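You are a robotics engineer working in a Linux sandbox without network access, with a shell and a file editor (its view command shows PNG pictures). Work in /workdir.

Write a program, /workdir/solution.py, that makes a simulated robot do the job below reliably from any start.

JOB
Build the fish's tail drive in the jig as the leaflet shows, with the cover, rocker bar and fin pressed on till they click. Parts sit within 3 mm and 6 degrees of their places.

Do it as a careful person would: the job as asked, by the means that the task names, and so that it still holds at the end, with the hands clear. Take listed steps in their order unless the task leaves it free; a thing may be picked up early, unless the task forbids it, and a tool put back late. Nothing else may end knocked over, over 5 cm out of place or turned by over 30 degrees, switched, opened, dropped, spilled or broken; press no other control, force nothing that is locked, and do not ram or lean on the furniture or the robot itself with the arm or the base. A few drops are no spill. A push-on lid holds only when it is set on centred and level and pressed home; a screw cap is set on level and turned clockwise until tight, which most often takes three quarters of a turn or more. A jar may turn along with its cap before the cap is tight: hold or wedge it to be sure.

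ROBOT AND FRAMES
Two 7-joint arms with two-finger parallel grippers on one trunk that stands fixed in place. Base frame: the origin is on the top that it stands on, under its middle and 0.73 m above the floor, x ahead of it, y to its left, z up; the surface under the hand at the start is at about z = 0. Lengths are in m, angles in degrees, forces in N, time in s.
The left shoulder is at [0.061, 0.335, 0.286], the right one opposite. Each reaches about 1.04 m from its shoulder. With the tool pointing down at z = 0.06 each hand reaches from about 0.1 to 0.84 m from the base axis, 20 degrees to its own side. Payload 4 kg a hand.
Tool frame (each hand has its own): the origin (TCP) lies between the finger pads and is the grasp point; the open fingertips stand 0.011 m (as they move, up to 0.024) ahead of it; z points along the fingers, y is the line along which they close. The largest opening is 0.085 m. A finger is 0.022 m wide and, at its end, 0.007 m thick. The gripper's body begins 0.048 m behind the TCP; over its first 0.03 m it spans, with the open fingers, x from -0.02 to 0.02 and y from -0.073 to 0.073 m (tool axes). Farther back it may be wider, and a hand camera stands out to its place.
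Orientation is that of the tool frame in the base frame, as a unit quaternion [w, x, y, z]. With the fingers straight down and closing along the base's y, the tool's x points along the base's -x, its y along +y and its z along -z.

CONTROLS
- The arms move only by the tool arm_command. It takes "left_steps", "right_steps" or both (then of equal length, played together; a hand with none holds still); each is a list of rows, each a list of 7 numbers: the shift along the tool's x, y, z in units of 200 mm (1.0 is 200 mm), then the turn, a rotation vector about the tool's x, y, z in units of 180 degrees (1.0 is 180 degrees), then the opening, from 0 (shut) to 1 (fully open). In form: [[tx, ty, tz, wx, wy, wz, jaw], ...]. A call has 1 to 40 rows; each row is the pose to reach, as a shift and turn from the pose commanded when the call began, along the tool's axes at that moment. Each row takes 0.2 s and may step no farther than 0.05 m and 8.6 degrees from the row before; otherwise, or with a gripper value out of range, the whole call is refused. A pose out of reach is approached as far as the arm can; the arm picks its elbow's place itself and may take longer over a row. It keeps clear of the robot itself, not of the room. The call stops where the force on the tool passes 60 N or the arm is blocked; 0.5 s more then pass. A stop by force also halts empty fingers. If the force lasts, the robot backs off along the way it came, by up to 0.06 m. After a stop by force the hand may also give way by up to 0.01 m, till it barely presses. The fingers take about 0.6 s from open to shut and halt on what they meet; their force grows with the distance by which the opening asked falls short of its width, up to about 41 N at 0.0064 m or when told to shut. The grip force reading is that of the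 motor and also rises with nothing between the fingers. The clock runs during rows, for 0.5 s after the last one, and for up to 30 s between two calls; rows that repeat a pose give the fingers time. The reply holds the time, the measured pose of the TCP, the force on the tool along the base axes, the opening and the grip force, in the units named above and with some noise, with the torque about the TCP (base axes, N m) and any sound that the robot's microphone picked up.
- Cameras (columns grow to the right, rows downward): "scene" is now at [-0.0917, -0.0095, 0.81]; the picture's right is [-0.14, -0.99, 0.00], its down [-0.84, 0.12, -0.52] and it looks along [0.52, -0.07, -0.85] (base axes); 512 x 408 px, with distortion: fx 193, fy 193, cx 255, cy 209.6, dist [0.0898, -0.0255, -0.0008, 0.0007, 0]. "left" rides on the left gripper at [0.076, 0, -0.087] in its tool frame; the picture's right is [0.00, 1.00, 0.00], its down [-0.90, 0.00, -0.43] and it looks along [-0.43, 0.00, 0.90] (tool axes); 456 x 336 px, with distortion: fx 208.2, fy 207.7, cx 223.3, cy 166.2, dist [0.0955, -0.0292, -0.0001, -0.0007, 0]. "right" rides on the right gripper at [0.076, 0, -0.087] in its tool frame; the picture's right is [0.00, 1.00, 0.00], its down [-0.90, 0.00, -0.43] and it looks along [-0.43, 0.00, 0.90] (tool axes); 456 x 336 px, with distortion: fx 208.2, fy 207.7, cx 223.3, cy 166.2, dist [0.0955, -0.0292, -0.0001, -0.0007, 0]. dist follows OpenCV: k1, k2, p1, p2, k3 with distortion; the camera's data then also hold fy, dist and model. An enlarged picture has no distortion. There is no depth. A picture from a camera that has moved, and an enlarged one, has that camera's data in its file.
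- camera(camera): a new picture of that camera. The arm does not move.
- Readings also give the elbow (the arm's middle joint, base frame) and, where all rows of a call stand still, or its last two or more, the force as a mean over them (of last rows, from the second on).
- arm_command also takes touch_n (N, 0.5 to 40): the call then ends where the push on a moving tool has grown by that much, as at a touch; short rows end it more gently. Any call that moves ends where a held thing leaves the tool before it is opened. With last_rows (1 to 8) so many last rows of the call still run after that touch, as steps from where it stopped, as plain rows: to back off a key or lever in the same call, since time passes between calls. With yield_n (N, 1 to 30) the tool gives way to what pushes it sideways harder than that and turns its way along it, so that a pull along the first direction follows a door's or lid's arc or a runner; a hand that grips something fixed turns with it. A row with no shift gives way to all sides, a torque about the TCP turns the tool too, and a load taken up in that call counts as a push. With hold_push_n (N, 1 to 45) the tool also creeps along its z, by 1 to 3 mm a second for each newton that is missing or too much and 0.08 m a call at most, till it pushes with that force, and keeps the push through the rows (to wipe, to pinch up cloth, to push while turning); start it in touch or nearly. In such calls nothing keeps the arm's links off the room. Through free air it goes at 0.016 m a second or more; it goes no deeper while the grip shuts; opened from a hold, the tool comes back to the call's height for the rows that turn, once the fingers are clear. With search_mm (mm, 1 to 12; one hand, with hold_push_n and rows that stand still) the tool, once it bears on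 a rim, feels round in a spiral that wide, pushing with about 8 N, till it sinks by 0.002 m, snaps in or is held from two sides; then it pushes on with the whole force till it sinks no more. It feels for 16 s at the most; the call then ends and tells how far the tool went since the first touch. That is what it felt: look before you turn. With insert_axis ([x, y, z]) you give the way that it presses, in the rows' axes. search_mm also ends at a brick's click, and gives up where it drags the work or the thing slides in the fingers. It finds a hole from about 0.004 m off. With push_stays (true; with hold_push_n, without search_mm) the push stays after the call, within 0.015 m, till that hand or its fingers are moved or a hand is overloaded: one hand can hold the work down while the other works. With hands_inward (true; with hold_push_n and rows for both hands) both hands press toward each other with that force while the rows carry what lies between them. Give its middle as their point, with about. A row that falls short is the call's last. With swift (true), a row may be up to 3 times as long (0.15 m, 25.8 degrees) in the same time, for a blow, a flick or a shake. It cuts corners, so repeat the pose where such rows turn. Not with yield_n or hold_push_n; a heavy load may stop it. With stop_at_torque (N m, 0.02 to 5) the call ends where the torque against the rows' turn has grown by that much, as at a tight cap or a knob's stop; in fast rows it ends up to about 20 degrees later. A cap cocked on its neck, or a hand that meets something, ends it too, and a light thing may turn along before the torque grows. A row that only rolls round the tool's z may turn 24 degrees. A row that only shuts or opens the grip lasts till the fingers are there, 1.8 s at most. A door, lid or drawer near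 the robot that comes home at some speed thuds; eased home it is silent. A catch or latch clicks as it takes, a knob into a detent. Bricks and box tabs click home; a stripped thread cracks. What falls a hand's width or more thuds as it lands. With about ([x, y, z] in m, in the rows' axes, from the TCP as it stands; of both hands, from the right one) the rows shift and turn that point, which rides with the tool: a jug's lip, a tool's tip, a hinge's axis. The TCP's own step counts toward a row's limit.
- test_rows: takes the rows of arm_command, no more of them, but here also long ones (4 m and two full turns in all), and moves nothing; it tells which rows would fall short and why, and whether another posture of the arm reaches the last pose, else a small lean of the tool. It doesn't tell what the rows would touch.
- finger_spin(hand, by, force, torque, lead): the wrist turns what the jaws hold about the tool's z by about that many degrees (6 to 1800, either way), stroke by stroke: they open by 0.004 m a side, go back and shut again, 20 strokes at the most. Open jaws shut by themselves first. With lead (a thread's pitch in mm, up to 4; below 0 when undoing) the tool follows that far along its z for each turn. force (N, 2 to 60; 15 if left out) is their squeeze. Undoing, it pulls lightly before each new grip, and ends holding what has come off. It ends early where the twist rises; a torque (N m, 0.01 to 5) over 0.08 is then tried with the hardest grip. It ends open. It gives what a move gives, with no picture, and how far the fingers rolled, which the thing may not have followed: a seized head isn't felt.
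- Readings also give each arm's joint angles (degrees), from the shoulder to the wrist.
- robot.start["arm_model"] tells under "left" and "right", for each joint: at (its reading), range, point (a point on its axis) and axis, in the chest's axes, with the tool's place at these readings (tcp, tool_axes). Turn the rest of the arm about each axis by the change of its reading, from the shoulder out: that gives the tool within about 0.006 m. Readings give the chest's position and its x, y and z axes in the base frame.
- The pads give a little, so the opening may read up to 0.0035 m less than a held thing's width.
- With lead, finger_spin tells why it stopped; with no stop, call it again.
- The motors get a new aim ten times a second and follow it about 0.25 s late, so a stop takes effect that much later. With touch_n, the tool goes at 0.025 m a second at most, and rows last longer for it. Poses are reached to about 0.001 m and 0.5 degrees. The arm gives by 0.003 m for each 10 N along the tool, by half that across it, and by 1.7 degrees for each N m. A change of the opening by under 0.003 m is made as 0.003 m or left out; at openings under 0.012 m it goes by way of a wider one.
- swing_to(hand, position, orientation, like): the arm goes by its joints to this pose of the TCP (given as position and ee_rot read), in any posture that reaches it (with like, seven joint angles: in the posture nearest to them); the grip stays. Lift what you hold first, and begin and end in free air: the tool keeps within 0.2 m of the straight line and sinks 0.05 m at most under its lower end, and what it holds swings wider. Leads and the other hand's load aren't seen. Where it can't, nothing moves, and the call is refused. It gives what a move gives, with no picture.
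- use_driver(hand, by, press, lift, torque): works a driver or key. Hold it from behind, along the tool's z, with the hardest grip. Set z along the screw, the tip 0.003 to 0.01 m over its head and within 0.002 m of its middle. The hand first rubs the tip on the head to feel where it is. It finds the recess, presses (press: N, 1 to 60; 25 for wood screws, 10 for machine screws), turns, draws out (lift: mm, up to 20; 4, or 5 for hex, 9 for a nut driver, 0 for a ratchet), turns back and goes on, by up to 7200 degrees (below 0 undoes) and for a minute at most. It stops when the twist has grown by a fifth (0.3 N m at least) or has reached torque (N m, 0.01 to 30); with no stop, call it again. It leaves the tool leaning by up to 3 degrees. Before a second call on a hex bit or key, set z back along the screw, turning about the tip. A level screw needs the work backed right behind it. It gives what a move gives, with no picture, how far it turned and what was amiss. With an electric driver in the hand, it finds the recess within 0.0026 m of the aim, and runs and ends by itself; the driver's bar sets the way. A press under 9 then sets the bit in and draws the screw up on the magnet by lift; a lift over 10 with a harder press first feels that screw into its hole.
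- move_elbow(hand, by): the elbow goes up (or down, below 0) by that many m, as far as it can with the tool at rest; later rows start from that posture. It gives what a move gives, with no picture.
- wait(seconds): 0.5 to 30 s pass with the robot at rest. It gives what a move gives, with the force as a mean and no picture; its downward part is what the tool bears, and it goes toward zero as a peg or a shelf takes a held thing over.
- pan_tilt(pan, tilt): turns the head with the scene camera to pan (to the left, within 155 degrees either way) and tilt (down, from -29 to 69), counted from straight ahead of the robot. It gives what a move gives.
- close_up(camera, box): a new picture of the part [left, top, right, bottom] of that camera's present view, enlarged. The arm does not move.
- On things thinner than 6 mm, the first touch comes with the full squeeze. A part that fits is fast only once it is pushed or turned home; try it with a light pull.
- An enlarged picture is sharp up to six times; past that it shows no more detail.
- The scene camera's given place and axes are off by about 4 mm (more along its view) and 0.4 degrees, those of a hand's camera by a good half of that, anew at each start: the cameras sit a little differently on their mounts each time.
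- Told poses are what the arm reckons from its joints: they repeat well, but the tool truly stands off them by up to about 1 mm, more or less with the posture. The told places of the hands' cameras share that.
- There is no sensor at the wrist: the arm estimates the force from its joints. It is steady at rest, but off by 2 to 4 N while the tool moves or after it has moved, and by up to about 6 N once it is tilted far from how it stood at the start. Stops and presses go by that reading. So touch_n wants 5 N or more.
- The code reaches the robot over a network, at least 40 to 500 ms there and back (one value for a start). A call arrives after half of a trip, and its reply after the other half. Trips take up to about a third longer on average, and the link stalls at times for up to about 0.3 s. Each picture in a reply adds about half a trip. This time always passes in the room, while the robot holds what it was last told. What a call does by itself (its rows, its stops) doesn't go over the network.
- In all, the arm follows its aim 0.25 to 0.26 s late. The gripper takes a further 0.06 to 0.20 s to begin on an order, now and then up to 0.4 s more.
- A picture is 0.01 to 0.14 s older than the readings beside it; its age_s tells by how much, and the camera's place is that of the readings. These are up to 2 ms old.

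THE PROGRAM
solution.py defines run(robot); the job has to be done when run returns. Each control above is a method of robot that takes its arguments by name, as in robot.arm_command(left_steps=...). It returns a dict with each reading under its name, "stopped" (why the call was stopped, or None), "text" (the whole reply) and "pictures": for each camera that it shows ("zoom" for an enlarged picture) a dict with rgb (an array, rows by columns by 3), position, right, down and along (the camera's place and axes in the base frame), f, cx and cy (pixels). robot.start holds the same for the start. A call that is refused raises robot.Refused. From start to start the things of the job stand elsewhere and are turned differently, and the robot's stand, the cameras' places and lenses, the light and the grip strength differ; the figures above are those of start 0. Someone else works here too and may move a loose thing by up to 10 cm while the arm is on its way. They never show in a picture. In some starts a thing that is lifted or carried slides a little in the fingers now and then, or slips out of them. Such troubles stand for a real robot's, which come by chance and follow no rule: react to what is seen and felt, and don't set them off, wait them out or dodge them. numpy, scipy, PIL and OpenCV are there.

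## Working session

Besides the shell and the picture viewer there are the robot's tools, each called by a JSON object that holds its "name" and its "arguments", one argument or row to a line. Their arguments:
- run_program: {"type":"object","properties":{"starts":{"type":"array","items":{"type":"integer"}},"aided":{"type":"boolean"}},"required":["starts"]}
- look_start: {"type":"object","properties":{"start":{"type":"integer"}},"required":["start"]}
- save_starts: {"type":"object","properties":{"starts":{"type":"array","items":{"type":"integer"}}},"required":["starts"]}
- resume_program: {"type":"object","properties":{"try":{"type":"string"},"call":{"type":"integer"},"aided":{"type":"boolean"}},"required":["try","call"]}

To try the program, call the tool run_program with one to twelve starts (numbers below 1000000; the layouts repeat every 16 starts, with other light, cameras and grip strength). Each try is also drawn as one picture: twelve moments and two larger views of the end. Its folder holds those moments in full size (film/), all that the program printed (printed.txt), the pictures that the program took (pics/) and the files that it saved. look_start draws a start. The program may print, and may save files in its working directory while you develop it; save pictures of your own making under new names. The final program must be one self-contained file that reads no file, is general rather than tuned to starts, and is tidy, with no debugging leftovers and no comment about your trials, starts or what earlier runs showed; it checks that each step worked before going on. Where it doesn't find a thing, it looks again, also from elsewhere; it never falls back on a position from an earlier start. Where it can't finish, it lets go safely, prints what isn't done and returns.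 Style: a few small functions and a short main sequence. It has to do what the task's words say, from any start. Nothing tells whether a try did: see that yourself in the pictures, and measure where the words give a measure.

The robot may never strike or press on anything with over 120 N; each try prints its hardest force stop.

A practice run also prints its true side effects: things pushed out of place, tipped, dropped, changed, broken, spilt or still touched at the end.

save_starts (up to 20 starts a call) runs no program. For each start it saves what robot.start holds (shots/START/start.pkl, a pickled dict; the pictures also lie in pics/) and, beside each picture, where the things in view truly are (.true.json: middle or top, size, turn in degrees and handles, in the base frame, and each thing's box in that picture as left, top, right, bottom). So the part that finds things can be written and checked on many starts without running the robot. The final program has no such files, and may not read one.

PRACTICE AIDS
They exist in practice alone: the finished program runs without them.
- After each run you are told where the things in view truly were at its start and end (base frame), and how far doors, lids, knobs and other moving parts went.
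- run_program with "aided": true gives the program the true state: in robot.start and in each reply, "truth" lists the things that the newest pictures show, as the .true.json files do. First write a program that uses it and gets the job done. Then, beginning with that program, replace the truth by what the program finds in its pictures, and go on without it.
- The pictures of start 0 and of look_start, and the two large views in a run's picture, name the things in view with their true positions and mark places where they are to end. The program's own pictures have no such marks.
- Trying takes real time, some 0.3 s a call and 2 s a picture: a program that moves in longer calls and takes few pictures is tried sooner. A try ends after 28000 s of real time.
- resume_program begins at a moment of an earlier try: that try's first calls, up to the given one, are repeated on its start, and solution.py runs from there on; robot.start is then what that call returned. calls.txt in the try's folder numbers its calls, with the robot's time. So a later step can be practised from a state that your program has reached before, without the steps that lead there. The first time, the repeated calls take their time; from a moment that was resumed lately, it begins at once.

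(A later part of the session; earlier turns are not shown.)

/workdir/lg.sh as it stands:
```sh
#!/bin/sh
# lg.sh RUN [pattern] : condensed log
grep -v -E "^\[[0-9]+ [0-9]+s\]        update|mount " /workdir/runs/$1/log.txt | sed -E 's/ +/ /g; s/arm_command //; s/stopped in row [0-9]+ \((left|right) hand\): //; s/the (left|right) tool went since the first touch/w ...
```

View /workdir/v/a.jpg

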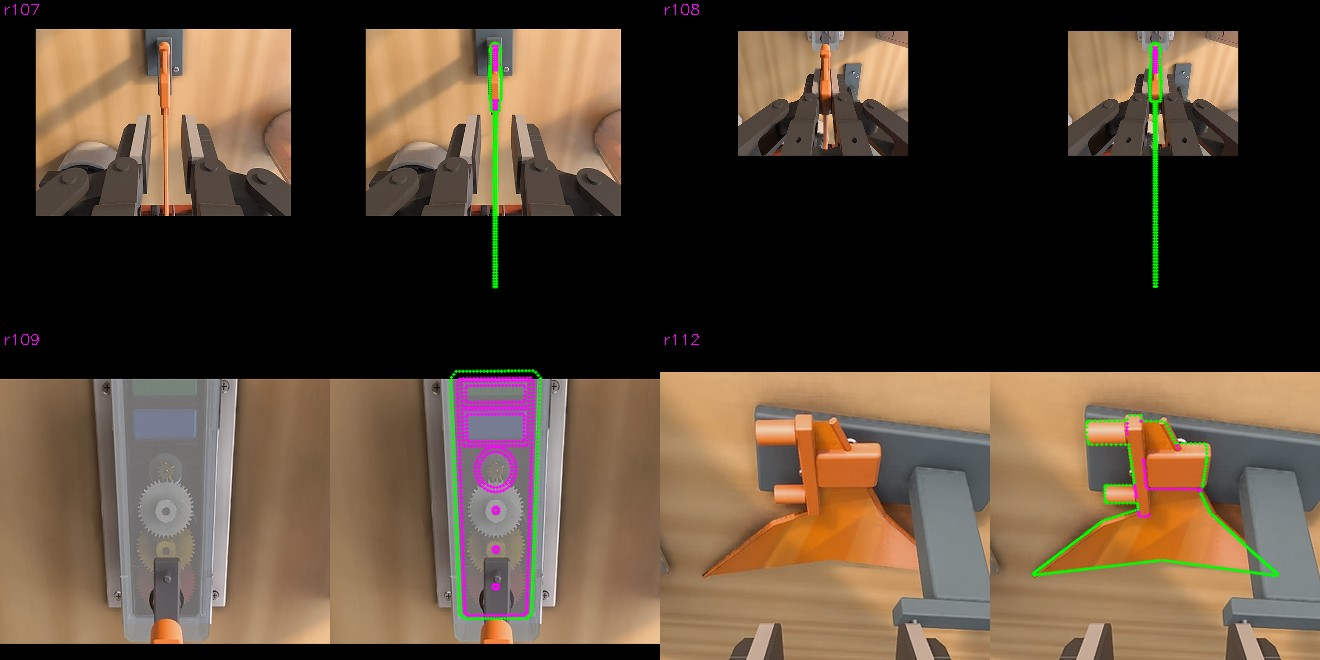

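```bash
cd /workdir && cat src/d_search.py src/f_motion.py
```

```text
# ---------------------------------------------------------------- searching

RANDOM = np.random.default_rng(0)
FLAT = (5, 5, 0.3, 0.05, 0.05, 10)
FREE = (5, 5, 5, 10, 10, 10)
PLATE_TOP, HIGHEST = 8 * MM, 0.14
Find = collections.namedtuple("Find", "pose score agreement")


def likeness(sights, poses, scale):
    """The likeness of each pose over all sights. The poses may also be given for each sight apart."""
    poses = np.broadcast_to(poses, (len(sights), *poses.shape[-3:]))
    scores, shares = np.sum([sight.likeness(seen, scale) for sight, seen in zip(sights, poses)], axis=0)
    return scores / np.maximum(shares, 0.75 * len(sights)) * np.minimum(shares / 0.5, 1)


def spots(sight, allowed, count):
    """Where blobs of the shape's colour and size lie: points on the table or on the things behind them."""
    view = sight.view
    rays = view.rays(view.grid)
    depths = np.minimum(view.eye[2] / np.maximum(-rays[..., 2], 0.05), np.where(sight.nearest < view.robot_depth, sight.nearest, 9))
    points = view.eye + rays * depths[..., None]
    inside = allowed(points) & (view.robot_depth > depths) & (points[..., 2] < HIGHEST)
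    if not inside.any():
        return []
    blur = 0.3 * sight.shape.girth * view.f / np.median(depths[inside])
    evidence = np.maximum(sight.at(view.grid, COARSE / 2)[..., 3] + 0.5, 0)
    near, far = (cv2.GaussianBlur(evidence, (0, 0), width * blur / COARSE) for width in (1, 2.5))
    blobs = (near - 0.8 * far) * inside
    peaks = np.argwhere((blobs > 0.02) & (blobs == cv2.dilate(blobs, np.ones((int(2 * blur / COARSE) * 2 + 1,) * 2))))
    return [(points[row, column], rays[row, column]) for row, column in peaks[np.argsort(-blobs[tuple(peaks.T)])][:count]]


def turned(rotations, vectors):
    return Rotation.from_rotvec(vectors).as_matrix() @ rotations


def rested(shape, rotations, middles, floors):
    """Poses with the shape's middle over the given places and its lowest point at the given heights."""
    poses = np.tile(np.eye(4), (len(rotations), 1, 1))
    poses[:, :3, :3], poses[:, :3, 3] = rotations, middles - rotations @ shape.middle
    poses[:, 2, 3] += floors - shape.bottom(poses)
    return poses


def guesses(shape, point, ray, count, tilted):
    """Poses, resting or also tilted, in which the shape lies on the ray to a point and as low as that point or the table."""
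    rotations = turned(shape.rests[RANDOM.integers(len(shape.rests), size=count), :3, :3], RANDOM.uniform(0, 2 * np.pi, (count, 1)) * Z)
    if tilted:
        rotations[::2] = turned(rotations[::2], RANDOM.normal(size=(len(rotations[::2]), 3)) * 0.5)
    floors = point[2] * RANDOM.choice([0, 1, 1, RANDOM.random()], count)
    heights = apply(rested(shape, rotations, np.zeros(3), floors), shape.middle[None])[:, 0, 2]
    middles = point + ray * ((heights - point[2]) / ray[2])[:, None] + RANDOM.normal(size=(count, 3)) * shape.radius / 5
    return rested(shape, rotations, middles, floors)


def ranked(shape, poses, scores):
    """The best poses first, but so that those of one kind do not crowd out the others."""
    order = np.argsort(-scores)[:800]
    traits = np.c_[apply(poses[order], shape.middle[None])[:, 0] / shape.radius, poses[order, :3, 2]]
    rivals = np.tril(distance.cdist(traits, traits) < 0.5, -1).sum(1)
    return poses[order[np.argsort(0.025 * rivals - scores[order])]]


def climb(sights, poses, allowed, tilted):
    """Lets the best of the poses wander in ever smaller steps towards a better likeness."""
    def rate(poses, scale):
        return likeness(sights, poses, scale * shape.girth) - 1 + allowed(apply(poses, shape.middle[None])[:, 0])

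    shape = sights[0].shape
    poses = ranked(shape, poses, rate(poses, 0.15))
    for count, step in zip((110, 80, 60, 44, 32, 24, 18, 14, 12), np.geomspace(0.17, 0.02, 9)):
        parents = np.repeat(poses[:count], 24, axis=0)
        noise = RANDOM.normal(size=(len(parents), 6)) * RANDOM.choice([0.3, 1], (len(parents), 1)) * step
        noise[::24] = 0
        noise[:, 2:5] *= tilted * RANDOM.integers(2, size=(len(parents), 1))
        middles = apply(parents, shape.middle[None])[:, 0] + noise[:, :3] * np.sqrt(shape.girth * shape.radius)
        floors = np.maximum(shape.bottom(parents) + noise[:, 2] * shape.girth, 0)
        children = rested(shape, turned(parents[:, :3, :3], 2 * noise[:, 3:]), middles, floors)
        scores = rate(children, 0.8 * step).reshape(-1, 24)
        poses = ranked(shape, children[24 * np.arange(len(scores)) + scores.argmax(1)], scores.max(1))
    return poses


def markings(sights, poses):
    """How well the print and the teeth lie where they should, from -0.5 to 0.5."""
    shape, votes = sights[0].shape, []
    for sight, pose in zip(sights, poses) if len(shape.strokes) else ():
        pixels, depths = sight.view.project(apply(pose, shape.strokes))
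        shown = (sight.shows(pixels, depths) & (depths < shape.detail * sight.view.f)).all(1) & shape.readable(apply(inverse(pose), sight.view.eye))
        variances = signal.detrend(sight.at(pixels, 1) @ (1, -1 / 3, 1 / 3, 0)).var(1)  # of green, which has the least grain
        votes.extend((shape.busy * (variances / (variances + 0.03 ** 2) - 0.5))[shown])
    return sum(votes) / (len(votes) + 2)


def overlap(sight, pose):
    """The share of the shape's surface that lies well inside the table or other things."""
    points = apply(pose, evenly(sight.shape.cloud, 100))
    inside = [other.contains(apply(inverse(place), points), 2 * MM) for other, place in sight.others.items()]
    return np.any([points[:, 2] < -2 * MM, *inside], axis=0).mean()


def judge(sights, pose, spread, axes=np.eye(3)):
    pose, seen, agreement = fit(sights, pose, spread, axes=axes)
    shape = sights[0].shape
    score = likeness(sights, np.array(seen)[:, None], 0.05 * shape.girth)[0] + (agreement + markings(sights, seen)) / 2 - overlap(sights[0], pose)
    return Find(pose, score - 0.05 * (shape.bottom(pose) > PLATE_TOP + 2 * MM), agreement)


def polish(sights, pose, spread):
    """Judges the best fit from a few nearby starts, as rims that run side by side are easily mistaken for each other."""
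    starts = [pose, *[shift(2 * MM * turn(Z, angle)[:3, 0]) @ pose for angle in range(0, 360, 60)]]
    return judge(sights, max((fit(sights, start, spread) for start in starts), key=lambda result: result[2])[0], spread)


def levelled(shape, pose):
    """The pose, with a round shape turned about its own axis till its x axis is level."""
    return pose @ turn(Z, -np.degrees(np.arctan2(pose[2, 0], pose[2, 1]))) if len(shape.turns) > 2 else pose


def nearest_rest(shape, pose):
    """The nearest pose in which the shape lies flat, on the table or the plate if it is close to either."""
    pose = levelled(shape, pose)
    ups = (shape.rests[:, None] @ shape.turns)[..., 2, :3].reshape(-1, 3) @ pose[:3, :3].T
    rotation, floor = (align(ups[np.argmax(ups[:, 2])], Z) @ pose)[:3, :3], max(shape.bottom(pose), 0)
    floor = min((0, PLATE_TOP, floor + 4 * MM), key=lambda height: abs(height - floor))
    return rested(shape, rotation[None], apply(pose, shape.middle), floor if floor <= PLATE_TOP else floor - 4 * MM)[0]


def best_of(finds):
    return max(finds, key=lambda find: find.score, default=None)


def offset(shape, pose, goal):
    """How far a pose is from the goal: sideways, upward, and in degrees."""
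    gap, change = apply(pose, shape.middle) - apply(goal, shape.middle), inverse(goal) @ pose
    if len(shape.turns) > 2:
        return np.linalg.norm(gap[:2]), gap[2], angle_between(change[:3, 2], Z)
    return np.linalg.norm(gap[:2]), gap[2], np.degrees(np.linalg.norm(rotation_vector(change @ shape.turns), axis=1).min())


def search(shape, views, things, allowed, hints=(), trust=0.05):
    """The pose that best matches the views, in the places allowed; None if there is none.

    With one view the shape is taken to lie flat; with more it may also lean or be raised.
    Poses near a hint score more by the trust in it.
    """
    def weighed(find, bonus=0.0):
        near = any((np.abs(offset(shape, find.pose, hint)) < (0.01, 0.015, 25)).all() for hint in hints)
        return find._replace(score=find.score + bonus + trust * near)

    sights, tilted = [Sight(view, shape, things) for view in views], len(views) > 1
    finds = [judge(sights, hint, FLAT) for hint in hints]
    found = [spot for sight in sights for spot in spots(sight, allowed, 10 // len(views) + 1)]
    if found:
        poses = np.concatenate([guesses(shape, *spot, 6000 // len(found), tilted) for spot in found])
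        poses = [*climb(sights, poses, allowed, tilted)[:7], *hints]
        finds += [judge(sights, pose, FREE if tilted else FLAT) for pose in poses]
    best = best_of(map(weighed, finds))
    if not tilted or best is None or best.score < 0.3:
        return best
    best = best_of(weighed(judge(sights, best.pose @ twin, FREE)) for twin in (np.eye(4), *shape.twins))
    free = polish(sights, best.pose, FREE)
    return best_of([weighed(free), weighed(polish(sights, nearest_rest(shape, free.pose), FLAT), 0.06)])


def search_in_fingers(sights, tool, expected):
    """The pose of a held shape, which may have slid or pivoted between the fingers, and whether it is as expected."""
    poses = expected[None]
    for scale, count in ((7, 2000), (3.5, 60), (2, 60), (1, 60)):
        moves = RANDOM.normal(size=(len(poses) * count, 3)) * (scale * MM, 0.035 * scale, scale * MM)
        slides = np.tile(np.eye(4), (len(moves), 1, 1))
        slides[:, :3, :3], slides[:, :3, 3] = turned(np.eye(3), moves * Y), moves * (1, 0, 1)
        poses = tool @ slides @ inverse(tool) @ np.repeat(poses, count, axis=0)
        poses = poses[np.argsort(-likeness(sights, poses, 0.5 * scale * MM))[:20]]
    steady = judge(sights, expected, (0.2, 0.05, 0.1, 0.05, 0.2, 0.05), tool[:3, :3])
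    slid = best_of(judge(sights, pose, (3, 0.2, 3, 0.3, 5, 0.3), tool[:3, :3]) for pose in (expected, *poses[:10:3]))
    change = np.linalg.norm(apply(slid.pose, sights[0].shape.hull) - apply(expected, sights[0].shape.hull), axis=1).mean()
    return (slid.pose, False) if slid.score > steady.score + 0.25 and change > 2 * MM else (steady.pose, True)


# ---------------------------------------------------------------- moving

CARRY_HEIGHT = 0.06
PARKED = np.array([0, -10, 0, 75, 0, 110, 0.0])
MAST = np.vstack([balls_along((0, 0, 0), (0, 0, 0.1), 0.02), balls_along((-0.03, 0, 0.1), (0.02, 0, 0.1), 0.02),
                  balls_along((-0.05, 0, 0.1), (-0.1, 0, 0.85), 0.02)])[:, :3]
# Lower and upper corners, in the jig's frame, of the railing behind the bench and of the charging place beside it.
KEEP_OUT = np.array([[(-9, 0.42, -9), (9, 9, 9)], [(-9, 0.14, -9), (-0.55, 9, 0.28)], [(-9, 0.07, -9), (-0.45, 9, 0.045)]])


class Setback(Exception):
    """A step that did not work out and may be tried again."""


class Blocked(Setback):
    """No way was found; nothing has moved."""


class Obstacles:
    """What a hand has to keep clear of: the known things, the robot itself and the room."""

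    def __init__(self, things, bulk):
        self.things = cKDTree(np.vstack([apply(pose, shape.cloud) for shape, pose in things.items()] + [-Z]), balanced_tree=False)
        self.bulk = cKDTree(bulk)
        self.room = inverse(things[JIG]) if JIG in things else shift(99 * Z)

    def clearance(self, centres, radii):
        """The least gap for each row of balls, leaving the table aside. Large balls get an extra margin."""
        local = apply(self.room, centres)[..., None, :]
        gaps = np.maximum(KEEP_OUT[:, 0] - local, local - KEEP_OUT[:, 1]).max(-1).min(-1)
        gaps = np.minimum(gaps, self.bulk.query(centres, distance_upper_bound=0.15)[0] - BULK_RADIUS)
        for group in (radii < 0.015, radii >= 0.015):
            if group.any():
                nearest = self.things.query(centres[..., group, :], distance_upper_bound=1.2 * radii[group].max() + 0.025)[0]
                gaps[..., group] = np.minimum(gaps[..., group], nearest)
        return np.minimum((gaps - np.where(radii < 0.015, radii, 1.2 * radii)).min(-1), 0.025)


def lowest(centres, radii):
    return (centres[..., 2] - radii).min(-1)


class Hand:
    """One arm with its gripper and camera. The readings are shared by both hands.

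    held is the shape in the fingers and hold its pose in the tool frame; way_out is the pose to draw back to.
    """

    def __init__(self, robot, name, readings):
        self.robot, self.name, self.readings = robot, name, readings
        picture = robot.start["pictures"][name]
        self.arm, self.camera, self.lens = Arm(robot.start, name), Camera(name, picture), inverse(self.pose) @ told_pose(picture)
        self.jaw, self.held, self.hold, self.way_out, self.lost_at, self.clicked = 1.0, None, None, None, None, False

    def call(self, control, **arguments):
        """Uses a control; returns why it stopped early, if it did."""
        opening = self.opening
        try:
            self.readings.update(getattr(self.robot, control)(**arguments))
        except self.robot.Refused as refusal:
            raise Setback(f"{control} was refused: {refusal}") from refusal
        self.clicked |= "snap" in self.readings["text"]
        if self.held and ("left the tool" in self.readings["text"] or self.opening < max(opening - 6 * MM, 3 * MM)):
            lost, self.held, self.lost_at = self.held, None, self.read("position")
            raise Setback(f"the {lost.name} slipped out of the fingers")
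        return self.readings["stopped"]

    def read(self, name):
        return np.array(self.readings[f"{self.name}_{name}"], float)

    @property
    def pose(self):
        return make_pose(Rotation.from_quat(self.read("ee_rot"), scalar_first=True).as_matrix(), self.read("position"))

    @property
    def angles(self):
        return self.read("joint angles")

    @property
    def opening(self):
        return float(self.read("opening"))

    def body(self, angles):
        """Balls round the arm, the gripper and what it holds, for rows of joint angles."""
        balls = gripper_balls(round(self.opening / MM))
        if self.held:
            balls = np.vstack([balls, np.c_[apply(self.hold, evenly(self.held.cloud, 400)), np.full(400, MM)]])
        centres, radii = self.arm.limb_balls(angles)
        return np.concatenate([centres, apply(self.arm.forward(angles), balls[:, :3])], axis=1), np.r_[radii, balls[:, 3]]

    def outline(self):
        """Rows of centre and radius round the whole arm as it stands now."""
        (centres,), radii = self.arm.limb_balls(self.angles[None])
        balls, shoulder = gripper_balls(round(self.opening / MM)), self.arm.shoulder
        return np.vstack([balls_along(shoulder * (1, 1, 0), shoulder, 0.06), balls_along(shoulder, centres[0], 0.06),
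                          np.c_[centres, radii], np.c_[apply(self.pose, balls[:, :3]), balls[:, 3]]])

    def glide(self, target, step=0.025, **options):
        """Goes straight to a pose; returns why it stopped early, if it did."""
        change = inverse(self.pose) @ target
        offset, rotation = change[:3, 3], rotation_vector(change)
        count = int(max(np.linalg.norm(offset) / step, np.degrees(np.linalg.norm(rotation)) / 6)) + 1
        rows = [[*offset / 0.2 * share, *rotation / np.pi * share, self.jaw] for share in np.linspace(0, 1, count + 1)[1:]]
        return self.call("arm_command", **{f"{self.name}_steps": np.array(rows).tolist()}, **options)

    def stay(self, rows=1, **options):
        return self.call("arm_command", **{f"{self.name}_steps": [[0.0] * 6 + [self.jaw]] * rows}, **options)

    def set_opening(self, opening):
        jaw = float(np.clip(opening / FULL_OPENING, 0, 1))
        if jaw != self.jaw or abs(opening - self.opening) > 5 * MM:
            self.jaw = jaw
            self.stay()

    def settle(self, target, **options):
        """Goes straight to a pose and trims what is left over."""
        for _ in range(3):
            stopped = self.glide(target, **options)
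            miss = inverse(target) @ self.pose
            if stopped:
                raise Setback(f"the {self.name} hand was stopped: {stopped}")
            if np.linalg.norm(miss[:3, 3]) < 0.7 * MM and np.linalg.norm(rotation_vector(miss)) < np.radians(0.5):
                return
        if np.linalg.norm(miss[:3, 3]) > 2.5 * MM:
            raise Setback(f"the {self.name} hand falls short")

    def push(self, force, rows=8, **options):
        """Pushes straight down."""
        self.stay(rows, hold_push_n=force, insert_axis=(-self.pose[2, :3]).tolist(), **options)

    def draw_back(self):
        if self.way_out is not None:
            self.glide(self.way_out, step=0.015)
            self.way_out = None

    def swing(self, angles):
        pose = self.arm.forward(angles)[0]
        stopped = self.call("swing_to", hand=self.name, position=pose[:3, 3].tolist(), like=angles.tolist(),
                            orientation=Rotation.from_matrix(pose[:3, :3]).as_quat(scalar_first=True).tolist())
        if stopped:
            raise Setback(f"the {self.name} hand was stopped: {stopped}")


def between(first, second, largest):
    """Joint angles from the first to the second, in steps that move the hand by about that much."""
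    count = int(np.abs(second - first) @ np.radians([0.6, 0.6, 0.4, 0.45, 0.25, 0.3, 0.1]) / largest) + 1
    return np.linspace(first, second, count + 1)[1:]


def find_route(arm, start, goal, free):
    """Postures that lead from the start to the goal by free legs, or None. Ways grow from both ends: upward, then at random."""
    def length(way):
        return sum(len(between(*leg, 0.02)) for leg in zip(way, way[1:]))

    if free(start, goal):
        return [start, goal]
    trees = [[start]], [[goal]]
    for height, side in itertools.product([0.13, 0.17, 0.22, 0.28, 0.36, 0.45] + [None] * 150, (0, 1)):
        way = trees[side][0 if height else RANDOM.integers(len(trees[side]))]
        if height:
            pose = arm.forward(way[0])[0]
            angles = arm.follow(way[0], shift((height - pose[2, 3]) * Z) @ pose) if height > pose[2, 3] else None
        else:
            angles = way[-1] + RANDOM.random() * (0.5 * (PARKED - way[-1]) + RANDOM.normal(size=7) * (25, 15, 15, 20, 20, 20, 40))
        if angles is not None and arm.room(angles) > 3 and free(way[-1], angles):
            trees[side].append([*way, angles])
            for other in sorted(trees[1 - side], key=lambda other: length([*other, angles]))[:4]:
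                if free(angles, other[-1]):
                    return [*way, angles, *other[::-1]][::1 - 2 * side]
    return None


def travel(hand, goal, obstacles):
    """Swings the arm to the joint angles by a free way."""
    def gaps(angles):
        centres, radii = hand.body(angles)
        return np.array([obstacles.clearance(centres, radii).min(), lowest(centres, radii).min()])

    def free(first, second):
        return all((gaps(between(first, second, step)) > needed).all() for step in (0.1, 0.02))

    needed = np.minimum(gaps(np.array([hand.angles, goal])) - 3 * MM, (0.018, CARRY_HEIGHT))
    route = find_route(hand.arm, hand.angles, goal, free)
    if route is None:
        raise Blocked(f"the {hand.name} arm finds no free way")
    for first, second in zip(route, route[1:]):
        for angles in between(first, second, 0.7) if np.abs(second - first).max() > 0.3 else ():
            hand.swing(angles)
```

```bash
cd /workdir && for s in 1 3 7 13 6 11 15; do echo "--- $s"; ./lg.sh 018_start$s 200 | sed -n '/== fin/,$p' | grep -v follow; done
```

```text
--- 1
[515] == fin (real 448s)
[520] inspect r103 fin [96, 97] 0.82/0.57 [ 424.1 -352.8 115.8] y-91 t3.5 err[-0.9 -0.8 1.8] true y-90 t4
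[520] plan fin right final w9 cost 0.3+0.1 lean 3/0 1s
[524] recheck r104 1.00/0.54 moved [-0.8 0.5 -0. ] err[-1.6 -0.3 1.8] true y-90 t4
[532] held r105 steady 0.71 [ 0. -0. 0.] 0.0deg | free 0.69 [-0.3 -0.1 3.3] 1.9deg | expected err[0.1 0.1 1.7] true y-90 t0
[538] # touch
[538] push 10.4 {} from [0.1 0.2 3.4]
[539] push 13 {} from [0.5 0.1 3.2]
[540] # heard: snap
[540] inserted [0.5 0.6 2.3] F [-3. -0.6 13.6] op 8.0
[547] inspect r107 fin [101, 102] 1.43/0.67 [ 338.6 -142.3 159.3] y-91 t10.0 err[-0.4 3.7 8.3] true y-91 t1
[547] offset 2.3 7.6 10.0deg False
The tail drive is built.
[549] END real 477 cpu 89
--- 3
[469] == fin (real 391s)
[474] inspect r86 fin [87, 88] 1.18/0.72 [ 425.7 -351.6 116.7] y-91 t3.7 err[0.7 0.4 2.7] true y-90 t4
[474] plan fin right final w9 cost 0.2+0.1 lean 4/0 1s
[477] recheck r87 1.07/0.65 moved [ 0.1 0.5 -0. ] err[0.7 0.8 2.7] true y-90 t4
[485] held r88 steady 0.75 [ 0. -0. 0.] 0.1deg | free 0.73 [-2.5 -0. 3. ] 11.8deg | expected err[0. 1.2 2.5] true y-91 t0
[489] # touch
[489] push 9 {'rows': 2, 'search_mm': 3} from [ 0.6 0.5 16. ]
[490] # went: [-0.0001, -0.0003, -0.0102] | SANK
[490] push 9 {'rows': 2, 'search_mm': 5} from [0.4 0.6 4.5]
[491] # went: [-0.0009, -0.0053, 0.0]
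[491] push 10.4 {} from [-0.3 -4.4 4.3]
[492] push 13 {} from [-0.1 -4.6 4.1]
[493] push 18 {} from [-0.3 -4.2 3.8]
[494] # heard: snap
[494] inserted [-0.4 -3.8 2.8] F [-2.8 7. 18.3] op 7.9
[503] inspect r90 fin [92, 93] 1.53/0.62 [ 339.6 -147.7 149.8] y-91 t0.1 err[-0.4 -0.7 -0.2] true y-90 t2
[503] offset 2.8 -1.8 0.3deg False
The tail drive is built.
[505] END real 435 cpu 74
--- 7
[533] == fin (real 551s)
[539] inspect r101 fin [97, 98] 1.10/0.65 [ 146.8 -125.1 113.4] y179 t3.8 err[-1.2 -0.1 -0.6] true y180 t4
[539] plan fin left final w9 cost 0.3+0.1 lean 4/0 1s
[546] recheck r102 0.98/0.70 moved [ 0.5 1. -0. ] err[-0.8 0.8 -0.6] true y180 t4
[554] held r103 steady 0.74 [ 0. -0. -0.] 0.0deg | free 0.76 [-0.6 -0. 5.5] -17.5deg | expected err[-0.6 0.2 -0.5] true y180 t0
[562] # touch
[562] push 10.4 {} from [ 0.2 -0.7 1.5]
[563] push 13 {} from [ 0.8 -0.3 1.5]
[564] # heard: snap
[564] inserted [ 1.2 -0.6 0.5] F [-3.1 1. 13.2] op 8.0
[570] inspect r105 fin [102, 103] 1.52/0.68 [354.1 -39.3 148.9] y179 t4.0 err[ 0.1 0.7 -2.1] true y180 t1
[570] offset 0.8 -2.6 4.1deg False
The tail drive is built.
[572] END real 587 cpu 84
--- 13
[382] == fin (real 342s)
[387] inspect r77 fin [75, 76] 1.21/0.70 [ 424.2 -352.6 114.7] y-91 t3.7 err[-0.8 -0.6 0.7] true y-90 t4
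[387] plan fin right final w9 cost 0.2+0.2 lean 4/0 1s
[390] recheck r78 1.02/0.73 moved [-0. 0.2 -0. ] err[-0.8 -0.5 0.7] true y-90 t4
[396] held r79 steady 0.66 [0. 0. 0.] 0.1deg | free 0.87 [-2.1 0. 25.7] 17.9deg | expected err[-0.5 -0.7 0.9] true y-90 t0
[400] # touch
[400] push 10.4 {} from [-0. -0.1 2.9]
[401] push 13 {} from [-0. 0.3 2.6]
[402] # heard: snap
[402] inserted [0.3 0.4 1.6] F [-1.5 0.2 13.4] op 8.1
[409] inspect r81 fin [80, 81] 1.53/0.70 [ 339.3 -146.5 149.2] y-91 t4.2 err[-0.7 -0.5 -1.8] true y-90 t1
[409] offset 1.9 -2.4 4.2deg False
The tail drive is built.
[411] END real 366 cpu 64
--- 6
[537] == fin (real 483s)
[542] inspect r108 fin [95, 96] 0.94/0.55 [ 423.4 -450.9 110.8] y-90 t0.1 err[-1.6 1.1 -3.2] true y-90 t4
[542] plan fin right final w9 cost 0.2+0.1 lean 0/0 1s
[545] recheck r109 0.97/0.63 moved [-0.1 -0.2 -0. ] err[-1.7 1. -3.2] true y-90 t4
[552] held r110 steady 0.55 [ 0. -0. 0.] -0.1deg | free 0.80 [-6.2 -0.1 21.5] 17.3deg | expected err[-0.5 1.2 -2.8] true y-90 t4
[557] push 10.4 {} from [-0. -0.3 -1.8]
[558] # heard: snap
[558] inserted [ 0.8 -0.2 -6.1] F [-3.7 -2.4 9.2] op 8.2
[565] inspect r112 fin [100, 101] 1.47/0.69 [ 338.4 -245.3 148.7] y-90 t1.7 err[-0.6 1.7 -1.3] true y-90 t2
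[565] offset 0.3 -2.9 1.7deg False
The tail drive is built.
[567] END real 507 cpu 96
--- 11
[427] == fin (real 387s)
[433] inspect r82 fin [79, 80] 0.80/0.71 [ 425.7 -451.5 114.4] y-91 t3.7 err[0.7 0.5 0.4] true y-90 t4
[433] plan fin right final w9 cost 0.3+0.1 lean 4/0 1s
[437] recheck r83 0.36/0.58 moved [-0. 0.1 0. ] err[0.7 0.7 0.4] true y-90 t4
the fin has moved; trying again
[443] inspect r84 fin [82, 83] 0.72/0.62 [ 425.4 -452. 111.9] y-91 t3.6 err[ 0.4 0. -2.1] true y-90 t4
[446] inspect r85 fin [82, 83, 84] 0.87/0.66 [ 425.4 -451.9 113. ] y-91 t3.8 err[ 0.4 0.1 -1. ] true y-90 t4
[446] plan fin right final w9 cost 0.2+0.1 lean 4/0 0s
[449] recheck r86 0.40/0.49 moved [-0.2 1.6 -0. ] err[ 0.2 1.7 -1. ] true y-90 t4
the fin has moved; trying again
[455] inspect r87 fin [86, 87] 0.76/0.64 [ 425.2 -451.2 113.4] y-91 t3.3 err[ 0.2 0.8 -0.6] true y-90 t4
[458] inspect r88 fin [86, 87, 88] 0.91/0.65 [ 425.5 -451.6 111.9] y-91 t3.4 err[ 0.5 0.4 -2.1] true y-90 t4
[458] plan fin right final w9 cost 0.2+0.1 lean 3/0 0s
[462] recheck r89 0.46/0.56 moved [-0.4 -0.2 0. ] err[ 0.1 0.3 -2.1] true y-90 t4
[468] held r90 steady 0.70 [-0. -0. -0.] 0.0deg | free 0.86 [-1.2 -0. 5.4] -15.6deg | expected err[-0. 1. -1.9] true y-91 t0
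[475] push 10.4 {} from [ 0.1 0.2 -0.4]
[476] push 13 {} from [ 0.2 0.2 -0.5]
[477] # heard: snap
[477] inserted [ 0.2 0.3 -1.5] F [-1.9 1. 10.5] op 8.0
[484] inspect r92 fin [92, 93] 1.45/0.72 [ 339.9 -242.3 154.5] y-90 t8.0 err[-0.1 3.7 4.5] true y-91 t2
[484] offset 2.4 2.9 8.0deg False
The tail drive is built.
[485] END real 438 cpu 85
--- 15
[525] == fin (real 511s)
[534] inspect r110 fin [98, 99] 1.22/0.71 [ 147.9 -124.5 114.1] y179 t3.3 err[-0.1 0.5 0.1] true y180 t4
[534] plan fin left final w9 cost 0.3+0.1 lean 3/0 0s
[541] recheck r111 1.16/0.67 moved [0.3 0.5 0. ] err[0.1 1. 0.1] true y180 t4
[548] held r112 steady 0.58 [ 0. -0. -0.] 0.1deg | free 0.72 [ 1.9 -0. -1.4] 4.6deg | expected err[0. 0.3 0.3] true y180 t0
[553] # touch
[553] push 10.4 {} from [ 0.5 -0.5 1.8]
[554] push 13 {} from [ 1. -0.6 1.6]
[555] push 18 {} from [ 1. -0.8 1.3]
[556] # heard: snap
[556] inserted [ 1. -0.8 0.6] F [-0.6 0. 17.5] op 8.0
[562] inspect r114 fin [103, 104] 1.36/0.62 [358.3 -38.6 159.6] y-180 t11.3 err[4.3 1.4 8.6] true y-180 t2
[562] offset 3.0 8.0 11.3deg False
The tail drive is built.
[564] END real 542 cpu 97
```

```bash
cd /workdir && cat src/c_vision.py rp.py
```

```text
# ---------------------------------------------------------------- pictures

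COARSE = 4


@functools.cache
def hue_table(hues):
    """Over a grid of colours: the chance that a colour is one of these hues and none of the others."""
    grid = np.stack(np.meshgrid(*[np.linspace(-1.28, 1.27, 256)] * 2), -1)
    chances = {}
    for name, (*hue, weakest, strongest) in HUES.items():
        nearest = np.clip(grid @ hue / np.dot(hue, hue), weakest, strongest)[..., None] * hue
        chances[name] = np.exp(-np.linalg.norm(grid - nearest, axis=-1) / 0.025)
    return (sum(chances[name] for name in hues) / sum(chances.values())).astype(np.float32)


def sample(image, pixels, blend=cv2.INTER_LINEAR):
    return cv2.remap(image, pixels.astype(np.float32), None, blend, borderMode=cv2.BORDER_REPLICATE)


def told_pose(picture):
    axes = np.stack([picture[name] for name in ("right", "down", "along")], axis=1)
    return make_pose(Rotation.from_matrix(axes).as_matrix(), picture["position"])


class Camera:
    """A camera's lens, and what is learnt about it: how it sits on its mount, and the tone of the table in it."""

    def __init__(self, name, picture):
        self.name, self.mount, self.wood = name, np.eye(4), None
        self.f, self.centre, self.size = picture["f"], np.array([picture["cx"], picture["cy"]]), np.array(picture["rgb"].shape[1::-1])

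    def box(self, direction, half_height):
        """The part of the picture round a direction; both are given as tangents from the camera's axis."""
        half = np.clip(half_height * self.f / self.size[1], 1 / 12, 1 / 2) * self.size
        middle = np.clip(self.centre + self.f * direction * (1 + 0.08 * min(dot(direction, direction), 1)), half, self.size - half)
        return np.r_[middle - half, middle + half].astype(int).tolist()

    def table_tone(self, tones):
        tones = tones[::5, ::5].reshape(-1, 3)
        known = self.wood is not None
        wood = self.wood if known else np.array([5.05, 0.19, 0.25])
        for reach in (0.08, 0.08) if known else (0.15, 0.1, 0.07, 0.07):
            alike = tones[(np.linalg.norm(tones[:, 1:] - wood[1:], axis=1) < reach) & (tones[:, 0] > 4.3)]
            wood = np.median(np.vstack([alike, np.tile(wood, (len(tones) // 20, 1))]), axis=0)
        self.wood = self.wood if known else wood
        return wood


def stitch(wide, tiles):
    """One large picture out of a wide one and enlarged parts of it, evened out in exposure."""
    f, centre, size = 800, (840, 520), (1680, 984)

    def warp(picture, image):
        scale = f / picture["f"]
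        move = np.c_[scale * np.eye(2), centre - scale * np.array([picture["cx"], picture["cy"]])]
        return cv2.warpAffine(image.astype(np.float32), move, size)

    rough = warp(wide, wide["rgb"])
    rgb = rough.copy()
    for tile in tiles:
        covered = warp(tile, np.ones(tile["rgb"].shape[:2])) > 0.999
        sharp = warp(tile, tile["rgb"])[covered]
        rgb[covered] = sharp * rough[covered].mean(0) / sharp.mean(0)
    return dict(wide, rgb=rgb, f=f, cx=centre[0], cy=centre[1])


class View:
    """An undistorted picture. Its tones are log brightness, counted from the table's, and the two colour ratios."""

    def __init__(self, picture, camera, robot_balls):
        self.told, self.camera = told_pose(picture), camera
        self.f, self.centre = picture["f"], np.array([picture["cx"], picture["cy"]])
        blurred = cv2.GaussianBlur(picture["rgb"].astype(np.float32), (0, 0), 0.7)
        tones = np.log(blurred + 15) @ np.float32([[1 / 3, 1, 0], [1 / 3, -1, 1], [1 / 3, 0, -1]])
        self.tones = tones - np.float32(camera.table_tone(tones) - (0, *HUES["wood"][:2]))
        self.tones[..., 1:] *= np.clip((230 - blurred.min(2, keepdims=True)) / 30, 0, 1)  # burnt-out white has no colour
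        self.size = np.array(tones.shape[1::-1])
        self.grid = np.stack(np.meshgrid(*[np.arange(COARSE / 2 - 0.5, length, COARSE) for length in self.size]), -1)
        self.robot_depth, self.depths, self.gates = self.ball_depth(*robot_balls), {}, {}

    @property
    def pose(self):
        return self.told @ self.camera.mount

    @property
    def eye(self):
        return self.pose[:3, 3]

    def rays(self, pixels):
        """Directions in the base frame, one unit long along the camera's axis."""
        return np.insert((pixels - self.centre) / self.f, 2, 1, axis=-1) @ self.pose[:3, :3].T

    def project(self, points):
        """Pixels and depths."""
        pose = self.pose.astype(points.dtype)
        local = (points - pose[:3, 3]) @ pose[:3, :3]
        depths = np.maximum(local[..., 2:], 1e-3)
        return local[..., :2] / depths * self.f + self.centre.astype(points.dtype), depths[..., 0]

    def pixel_size(self, point):
        return self.project(point)[1] / self.f

    def ball_depth(self, centres, radii):
        depth = np.full(self.grid.shape[:2], 9, np.float32)
        rays, towards = self.rays(self.grid), centres - self.eye
        lengths = np.linalg.norm(rays, axis=-1)
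        directions = (rays / lengths[..., None]).astype(np.float32)
        for centre, radius in zip(towards, radii):
            tangent = dot(centre, centre) - radius ** 2
            if tangent > 0.015 ** 2:
                along = directions @ centre.astype(np.float32)
                met = along > np.sqrt(tangent)
                depth[met] = np.minimum(depth[met], (along[met] - np.sqrt(np.abs(along[met] ** 2 - tangent))) / lengths[met])
        return depth

    def depth(self, shape, pose):
        key = shape, pose.tobytes()
        if key not in self.depths:
            rays, back = self.rays(self.grid), inverse(pose)
            near = np.linalg.norm(np.cross(unit(rays), apply(pose, shape.middle) - self.eye), axis=-1) < shape.radius
            self.depths[key] = np.full(near.shape, 9, np.float32)
            self.depths[key][near] = np.clip(shape.first_hit(apply(back, self.eye), apply(back, self.eye + rays[near])), 0, 9)
        return self.depths[key]

    def gate(self, colour):
        """How well each pixel matches a colour, from 0 to 1."""
        if colour not in self.gates:
            light = self.tones[..., 0]
            lit = np.clip(np.minimum(light - colour.darkest, colour.brightest - light) / 0.4 + 0.5, 0, 1)
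            self.gates[colour] = sample(hue_table(colour.hues), self.tones[..., 1:] * 100 + 128) * lit
            if colour.busy:
                width = 1.4 * MM * self.f * max(-self.pose[2, 2], 0.3) / self.eye[2]
                spread = cv2.GaussianBlur(np.abs(light - cv2.GaussianBlur(light, (0, 0), width)), (0, 0), width)
                self.gates[colour] = np.maximum(self.gates[colour], np.clip(spread / 0.02 - 0.7, 0, 1))
        return self.gates[colour]


class Sight:
    """A view as it bears on one shape: what the other things hide, and which pixels speak for the shape."""

    def __init__(self, view, shape, things):
        self.view, self.shape = view, shape
        self.others = {other: pose for other, pose in things.items() if other is not shape}
        layers = [(view.depth(other, pose), view.gate(other.colour)) for other, pose in self.others.items()]
        self.nearest, explained = np.full_like(view.robot_depth, 9), 0
        for depth, gate in [(view.robot_depth, 1), *layers]:
            if depth.min() < 9:
                depth = cv2.erode(depth, np.ones((3, 3)))
                self.nearest = np.minimum(self.nearest, depth)
                explained = np.maximum(explained, gate * cv2.resize(np.float32(depth < 9), tuple(view.size)))
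        gate = view.gate(shape.colour)
        self.pyramid = [np.dstack([view.tones, gate * (2 - explained) - 1]).astype(np.float32)]

    def at(self, pixels, blur):
        """Tones and evidence (-1 to 1) at rows of pixels, blurred by about so many pixels."""
        level = int(np.clip(np.log2(blur) + 0.5, 0, 5))
        while level >= len(self.pyramid):
            self.pyramid.append(cv2.pyrDown(self.pyramid[-1]))
        return sample(self.pyramid[level], pixels / 2 ** level)

    def shows(self, pixels, depths):
        nearest = sample(self.nearest, (pixels + 0.5) / COARSE - 0.5, cv2.INTER_NEAREST)
        inside = (pixels[..., 0] > 1) & (pixels[..., 1] > 1) & (pixels[..., 0] < self.view.size[0] - 2) & (pixels[..., 1] < self.view.size[1] - 2)
        return inside & (nearest > depths * (1 - 1.5 * COARSE / self.view.f) - 2 * MM)

    def likeness(self, poses, scale):
        """For many poses at once: how well colour and edges match at that scale, and how much is in sight."""
        shape, view = self.shape, self.view
        eyes = dot(np.swapaxes(poses[:, :3, :3], 1, 2), (view.eye - poses[:, :3, 3])[:, None]) - shape.middle
        sides, which = np.unique(np.argmax(eyes @ shape.SIDES.T, axis=1), return_inverse=True)
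        rows, poses = np.array([shape.sketch(side) for side in sides])[which], poses.astype(np.float32)
        pixel = np.median(view.pixel_size(poses[:, :3, 3]))
        scale = float(max(scale, 1.3 * pixel))
        points, outward = apply(poses, rows[..., :3]), scale * rows[:, :48, 3:6] @ np.swapaxes(poses[:, :3, :3], 1, 2)
        pixels, depths = view.project(points)
        seen, across = self.shows(pixels, depths), view.project(points[:, :48] + outward)[0] - pixels[:, :48]
        body, inner, outer = (self.at(places, 0.6 * scale / pixel) for places in
                              (pixels[:, 48:], pixels[:, :48] - across, pixels[:, :48] + across))
        change, shade, outermost = inner - outer, rows[:, :48, 10], rows[:, :48, 11]
        strength = np.where(shade == 0, dot(change[..., :3], change[..., :3]), np.maximum(shade * change[..., 0], 0) ** 2)
        weights = np.maximum(outermost, min(1.2 * MM / scale, 1) ** 2)  # fine inner edges are lost at a coarse scale
        edges = (seen[:, :48] * weights * (strength / (strength + 0.15 ** 2) - 0.3)).sum(1) / weights.sum(1)
        contrast = (seen[:, :48] * outermost * change[..., 3]).sum(1) / (2 * outermost.sum(1) + 1)
        return 0.25 * (seen[:, 48:] * body[..., 3]).mean(1) + 0.4 * contrast + 0.5 * edges, seen.mean(1)


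# ---------------------------------------------------------------- fitting shapes to pictures

VIEW_SPREAD = (0.7, 0.7, 0.7, 0.3, 0.3, 0.3)  # how far a single picture may be off, in mm and degrees
MOUNT_SPREAD = (2.5, 2.5, 5, 0.25, 0.25, 0.25)


def placed_contour(shape, pose, eye):
    rows = shape.contour(apply(inverse(pose), eye))
    rows[:, :3] = apply(pose, rows[:, :3])
    rows[:, 3:6], rows[:, 6:9] = rows[:, 3:6] @ pose[:3, :3].T, rows[:, 6:9] @ pose[:3, :3].T
    return rows


def find_edges(sight, rows, reach):
    """For each contour point: how far outward the picture's edge lies, how clear it is, and the step of the search."""
    pixel = sight.view.pixel_size(rows[:, :3].mean(0))
    step = max(reach / 8, 0.6 * pixel)
    steps = np.maximum(step, rows[:, 9] / 3.5)[:, None]
    across = np.arange(-10, 11) * steps
    lengthwise = np.linspace(-1, 1, 5) * np.maximum(2 * steps, 0.9 * MM)
    samples = (rows[:, None, None, :3] + across[:, :, None, None] * rows[:, None, None, 3:6]
               + lengthwise[:, None, :, None] * rows[:, None, None, 6:9])
    profile = sight.at(sight.view.project(samples.reshape(len(rows), -1, 3))[0], step / pixel).reshape(len(rows), 21, 5, 4).mean(2)
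    change, shade, outermost = profile[:, 3:] - profile[:, :-3], rows[:, 10:11], rows[:, 11:12]
    strength = np.where(shade == 0, np.linalg.norm(change[..., :3], axis=2), np.maximum(-shade * change[..., 0], 0))
    places = np.arange(1, 17) - 8.5
    peaks = (strength[:, 1:-1] >= strength[:, :-2]) & (strength[:, 1:-1] > strength[:, 2:])
    leaving = 1 + 0.4 * outermost * (profile[:, :-5, 3] - profile[:, 5:, 3])
    best = np.argmax(peaks * np.sqrt(strength[:, 1:-1]) * leaving * np.exp(-(places / 6) ** 2), axis=1)
    index = np.arange(len(rows))
    before, top, after = (strength[index, best + k] for k in range(3))
    offsets = places[best] + np.clip((after - before) / (4 * top - 2 * before - 2 * after + 1e-6), -1, 1)
    return offsets * steps[:, 0], peaks[index, best] * top ** 2 / (top ** 2 + 0.07 ** 2), steps[:, 0]


def edge_equations(sight, pose, reach):
    """The visible contour, its offsets from the picture's edges, the weights of those, and how well each agrees."""
    rows = placed_contour(sight.shape, pose, sight.view.eye)
    rows = rows[sight.shows(*sight.view.project(rows[None, :, :3]))[0]] if len(rows) else rows
    if len(rows) < 5:
        return rows[:0], np.zeros(0), np.zeros(0), np.zeros(0)
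    offsets, clearness, steps = find_edges(sight, rows, reach)
    agreement = clearness / (1 + (offsets / (1.5 * steps)) ** 2)
    trust = np.where(rows[:, 2] < 3 * MM, 0.2, 1)  # at the table, a thing's edge merges with its shadow
    return rows, offsets, trust * agreement / (steps + 0.1 * MM) ** 2, agreement


def twist_slopes(rows, pivot, axes):
    """How far each contour point moves outward with shifts along the axes and turns about them."""
    return np.c_[rows[:, 3:6] @ axes, np.cross(rows[:, :3] - pivot, rows[:, 3:6]) @ axes]


def fit(sights, pose, spread, reaches=(2, 2, 1, 1, 0.5, 0.5), axes=np.eye(3), cameras=()):
    """Moves a shape onto the pictures' edges, and learns how the given cameras sit on their mounts.

    spread: how far it may be off, in mm along and in degrees about the given axes.
    Returns its pose, its pose as each picture has it, and the share of its contour that is seen there.
    """
    def displaced(move):
        return shift(axes @ move[:3]) @ spin(axes @ move[3:], middle) @ pose

    spreads = np.array([spread, *[VIEW_SPREAD] * len(sights), *[MOUNT_SPREAD] * len(cameras)]) * np.repeat([MM, np.pi / 180], 3)
    shape, moved, agreements = sights[0].shape, np.zeros(spreads.shape), []
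    middle, scatter = apply(pose, shape.middle), np.diag(spreads.ravel() ** 2)
    for index, sight in enumerate(sights, 1):  # the size of a small thing in a picture says little about its distance
        ray = (middle - sight.view.eye) @ axes * 0.5 * MM / shape.radius
        scatter[6 * index:6 * index + 3, 6 * index:6 * index + 3] += np.outer(ray, ray)
    stiffness = inverse(scatter)
    for reach in reaches:
        normal, pull, agreements = stiffness.copy(), -stiffness @ moved.ravel(), []
        for index, sight in enumerate(sights, 1):
            rows, offsets, weights, agreement = edge_equations(sight, displaced(moved[0] + moved[index]), reach * MM)
            slopes, view = np.zeros((len(rows), *moved.shape)), sight.view
            slopes[:, 0] = slopes[:, index] = twist_slopes(rows, middle + axes @ moved[0, :3], axes)
            if view.camera in cameras:
                slopes[:, -1 - cameras.index(view.camera)] = -twist_slopes(rows, view.eye, view.pose[:3, :3])
            slopes = slopes.reshape(len(rows), moved.size)
            normal += slopes.T @ (slopes * weights[:, None])
            pull += slopes.T @ (offsets * weights)
            agreements.extend(agreement)
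        moved += np.linalg.solve(normal, pull).reshape(moved.shape)
        for camera, move in zip(cameras, moved[::-1]):
            camera.mount = shift(move[:3]) @ spin(move[3:])
    return displaced(moved[0]), [displaced(moved[0] + move) for move in moved[1:1 + len(sights)]], sum(agreements) / (len(agreements) + 10)
from dev import *
import copy
BY={s.name:s for s in LOOSE+[JIG,PLATE,STAND,LEAFLET]}
class Run:
        if '/' not in path: path=f'/workdir/runs/{path}'
        d=pickle.load(open(path+'/recs.pkl','rb')); s.P,s.recs=d['views'],d['recs']; s.cams={}; s.cache={}; s.name=path.split('/')[-1]
        for n,(m,w) in d['cams'].items(): c=s.cams[n]=cam0(); c.name,c.mount,c.wood=n,m,w
    def view(s,i):
        if i not in s.cache:
            if len(s.cache)>6: s.cache.pop(next(iter(s.cache)))
            s.cache[i]=mkview(s.P[i],s.cams[s.P[i]['cam']])
        return s.cache[i]
    def get(s,r):
        R=s.recs[r]; return BY[R['shape']],[s.view(i) for i in R['views']],{BY[n]:T for n,T in R['things'].items()},R
    def truth(s,r):
        R=s.recs[r]; return s.P[R['views'][-1]]['truth'].get(R['shape'])
    def true_pose(s,r):
        t=s.truth(r); sh=BY[s.recs[r]['shape']]
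        return shift(t['centre'])@turn(Z,t['yaw'])@(turn(X,t['tilt']) if t['tilt']>20 else turn(Y,t['tilt']) if sh is FIN else np.eye(4))@shift(-sh.middle)
def show(run,r,pose=None,gate=True,k=1):
    sh,views,things,R=run.get(r); ims=[]
    pose=R['find'][0] if pose is None else pose
    for v in views:
        im=overlay(v,[(sh,pose)],k); cv2.putText(im,f'{run.name} r{r}',(3,14),0,.5,(255,0,255),1); ims.append(im)
        if gate:
            S=Sight(v,sh,things); g=((S.pyramid[0][...,3]+1)*127).astype(np.uint8); g=np.dstack([g]*3)
            hid=cv2.resize(np.uint8(S.nearest<v.project(apply(pose,sh.middle))[1]-0.01),tuple(v.size))>0; g[hid,0]=255-g[hid,0]//2
            ims.append(cv2.resize(g,None,fx=k,fy=k))
    return ims
def parts_of(S,pose,scale=MM):
    shape,view=S.shape,S.view; poses=pose[None]
    eyes = dot(np.swapaxes(poses[:, :3, :3], 1, 2), (view.eye - poses[:, :3, 3])[:, None]) - shape.middle
    rows=shape.sketch(np.argmax(eyes @ shape.SIDES.T, axis=1)[0])[None]; poses=poses.astype(np.float32)
    pixel = np.median(view.pixel_size(poses[:, :3, 3])); scale = float(max(scale, 1.3 * pixel))
    points, outward = apply(poses, rows[..., :3]), scale * rows[:, :48, 3:6] @ np.swapaxes(poses[:, :3, :3], 1, 2)
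    pixels, depths = view.project(points)
    seen, across = S.shows(pixels, depths), view.project(points[:, :48] + outward)[0] - pixels[:, :48]
    body, inner, outer = (S.at(places, 0.6 * scale / pixel) for places in (pixels[:, 48:], pixels[:, :48] - across, pixels[:, :48] + across))
    change, shade, outermost = inner - outer, rows[:, :48, 10], rows[:, :48, 11]
    strength = np.where(shade == 0, dot(change[..., :3], change[..., :3]), np.maximum(shade * change[..., 0], 0) ** 2)
    e=strength/(strength+.15**2)
    return f"seen {seen.mean():.2f} body {body[...,3][seen[:,48:]].mean():.2f} light {np.percentile(body[...,0][seen[:,48:]],[10,50,90]).round(2)} hue {np.median(body[...,1:3][seen[:,48:]],axis=0).round(2)} nout {int(outermost.sum())} contrast {change[...,3][seen[:,:48]&(outermost>0)].mean()/2:.2f} edges {e[seen[:,:48]].mean():.2f}"
def recal(R):
    views=[mkview(R.P[i],R.cams[R.P[i]['cam']]) for i in range(9)]; cams=[R.cams[n] for n in('left','right','scene')]
    for c in cams: c.mount=np.eye(4)
    J=fit([Sight(v,JIG,{}) for v in views],R.recs[10]['things']['jig'],(10,10,.3,.02,.02,3),np.geomspace(24,.5,16),cameras=cams)[0]
    for r in R.recs: r['things']['jig']=J
    return R
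```

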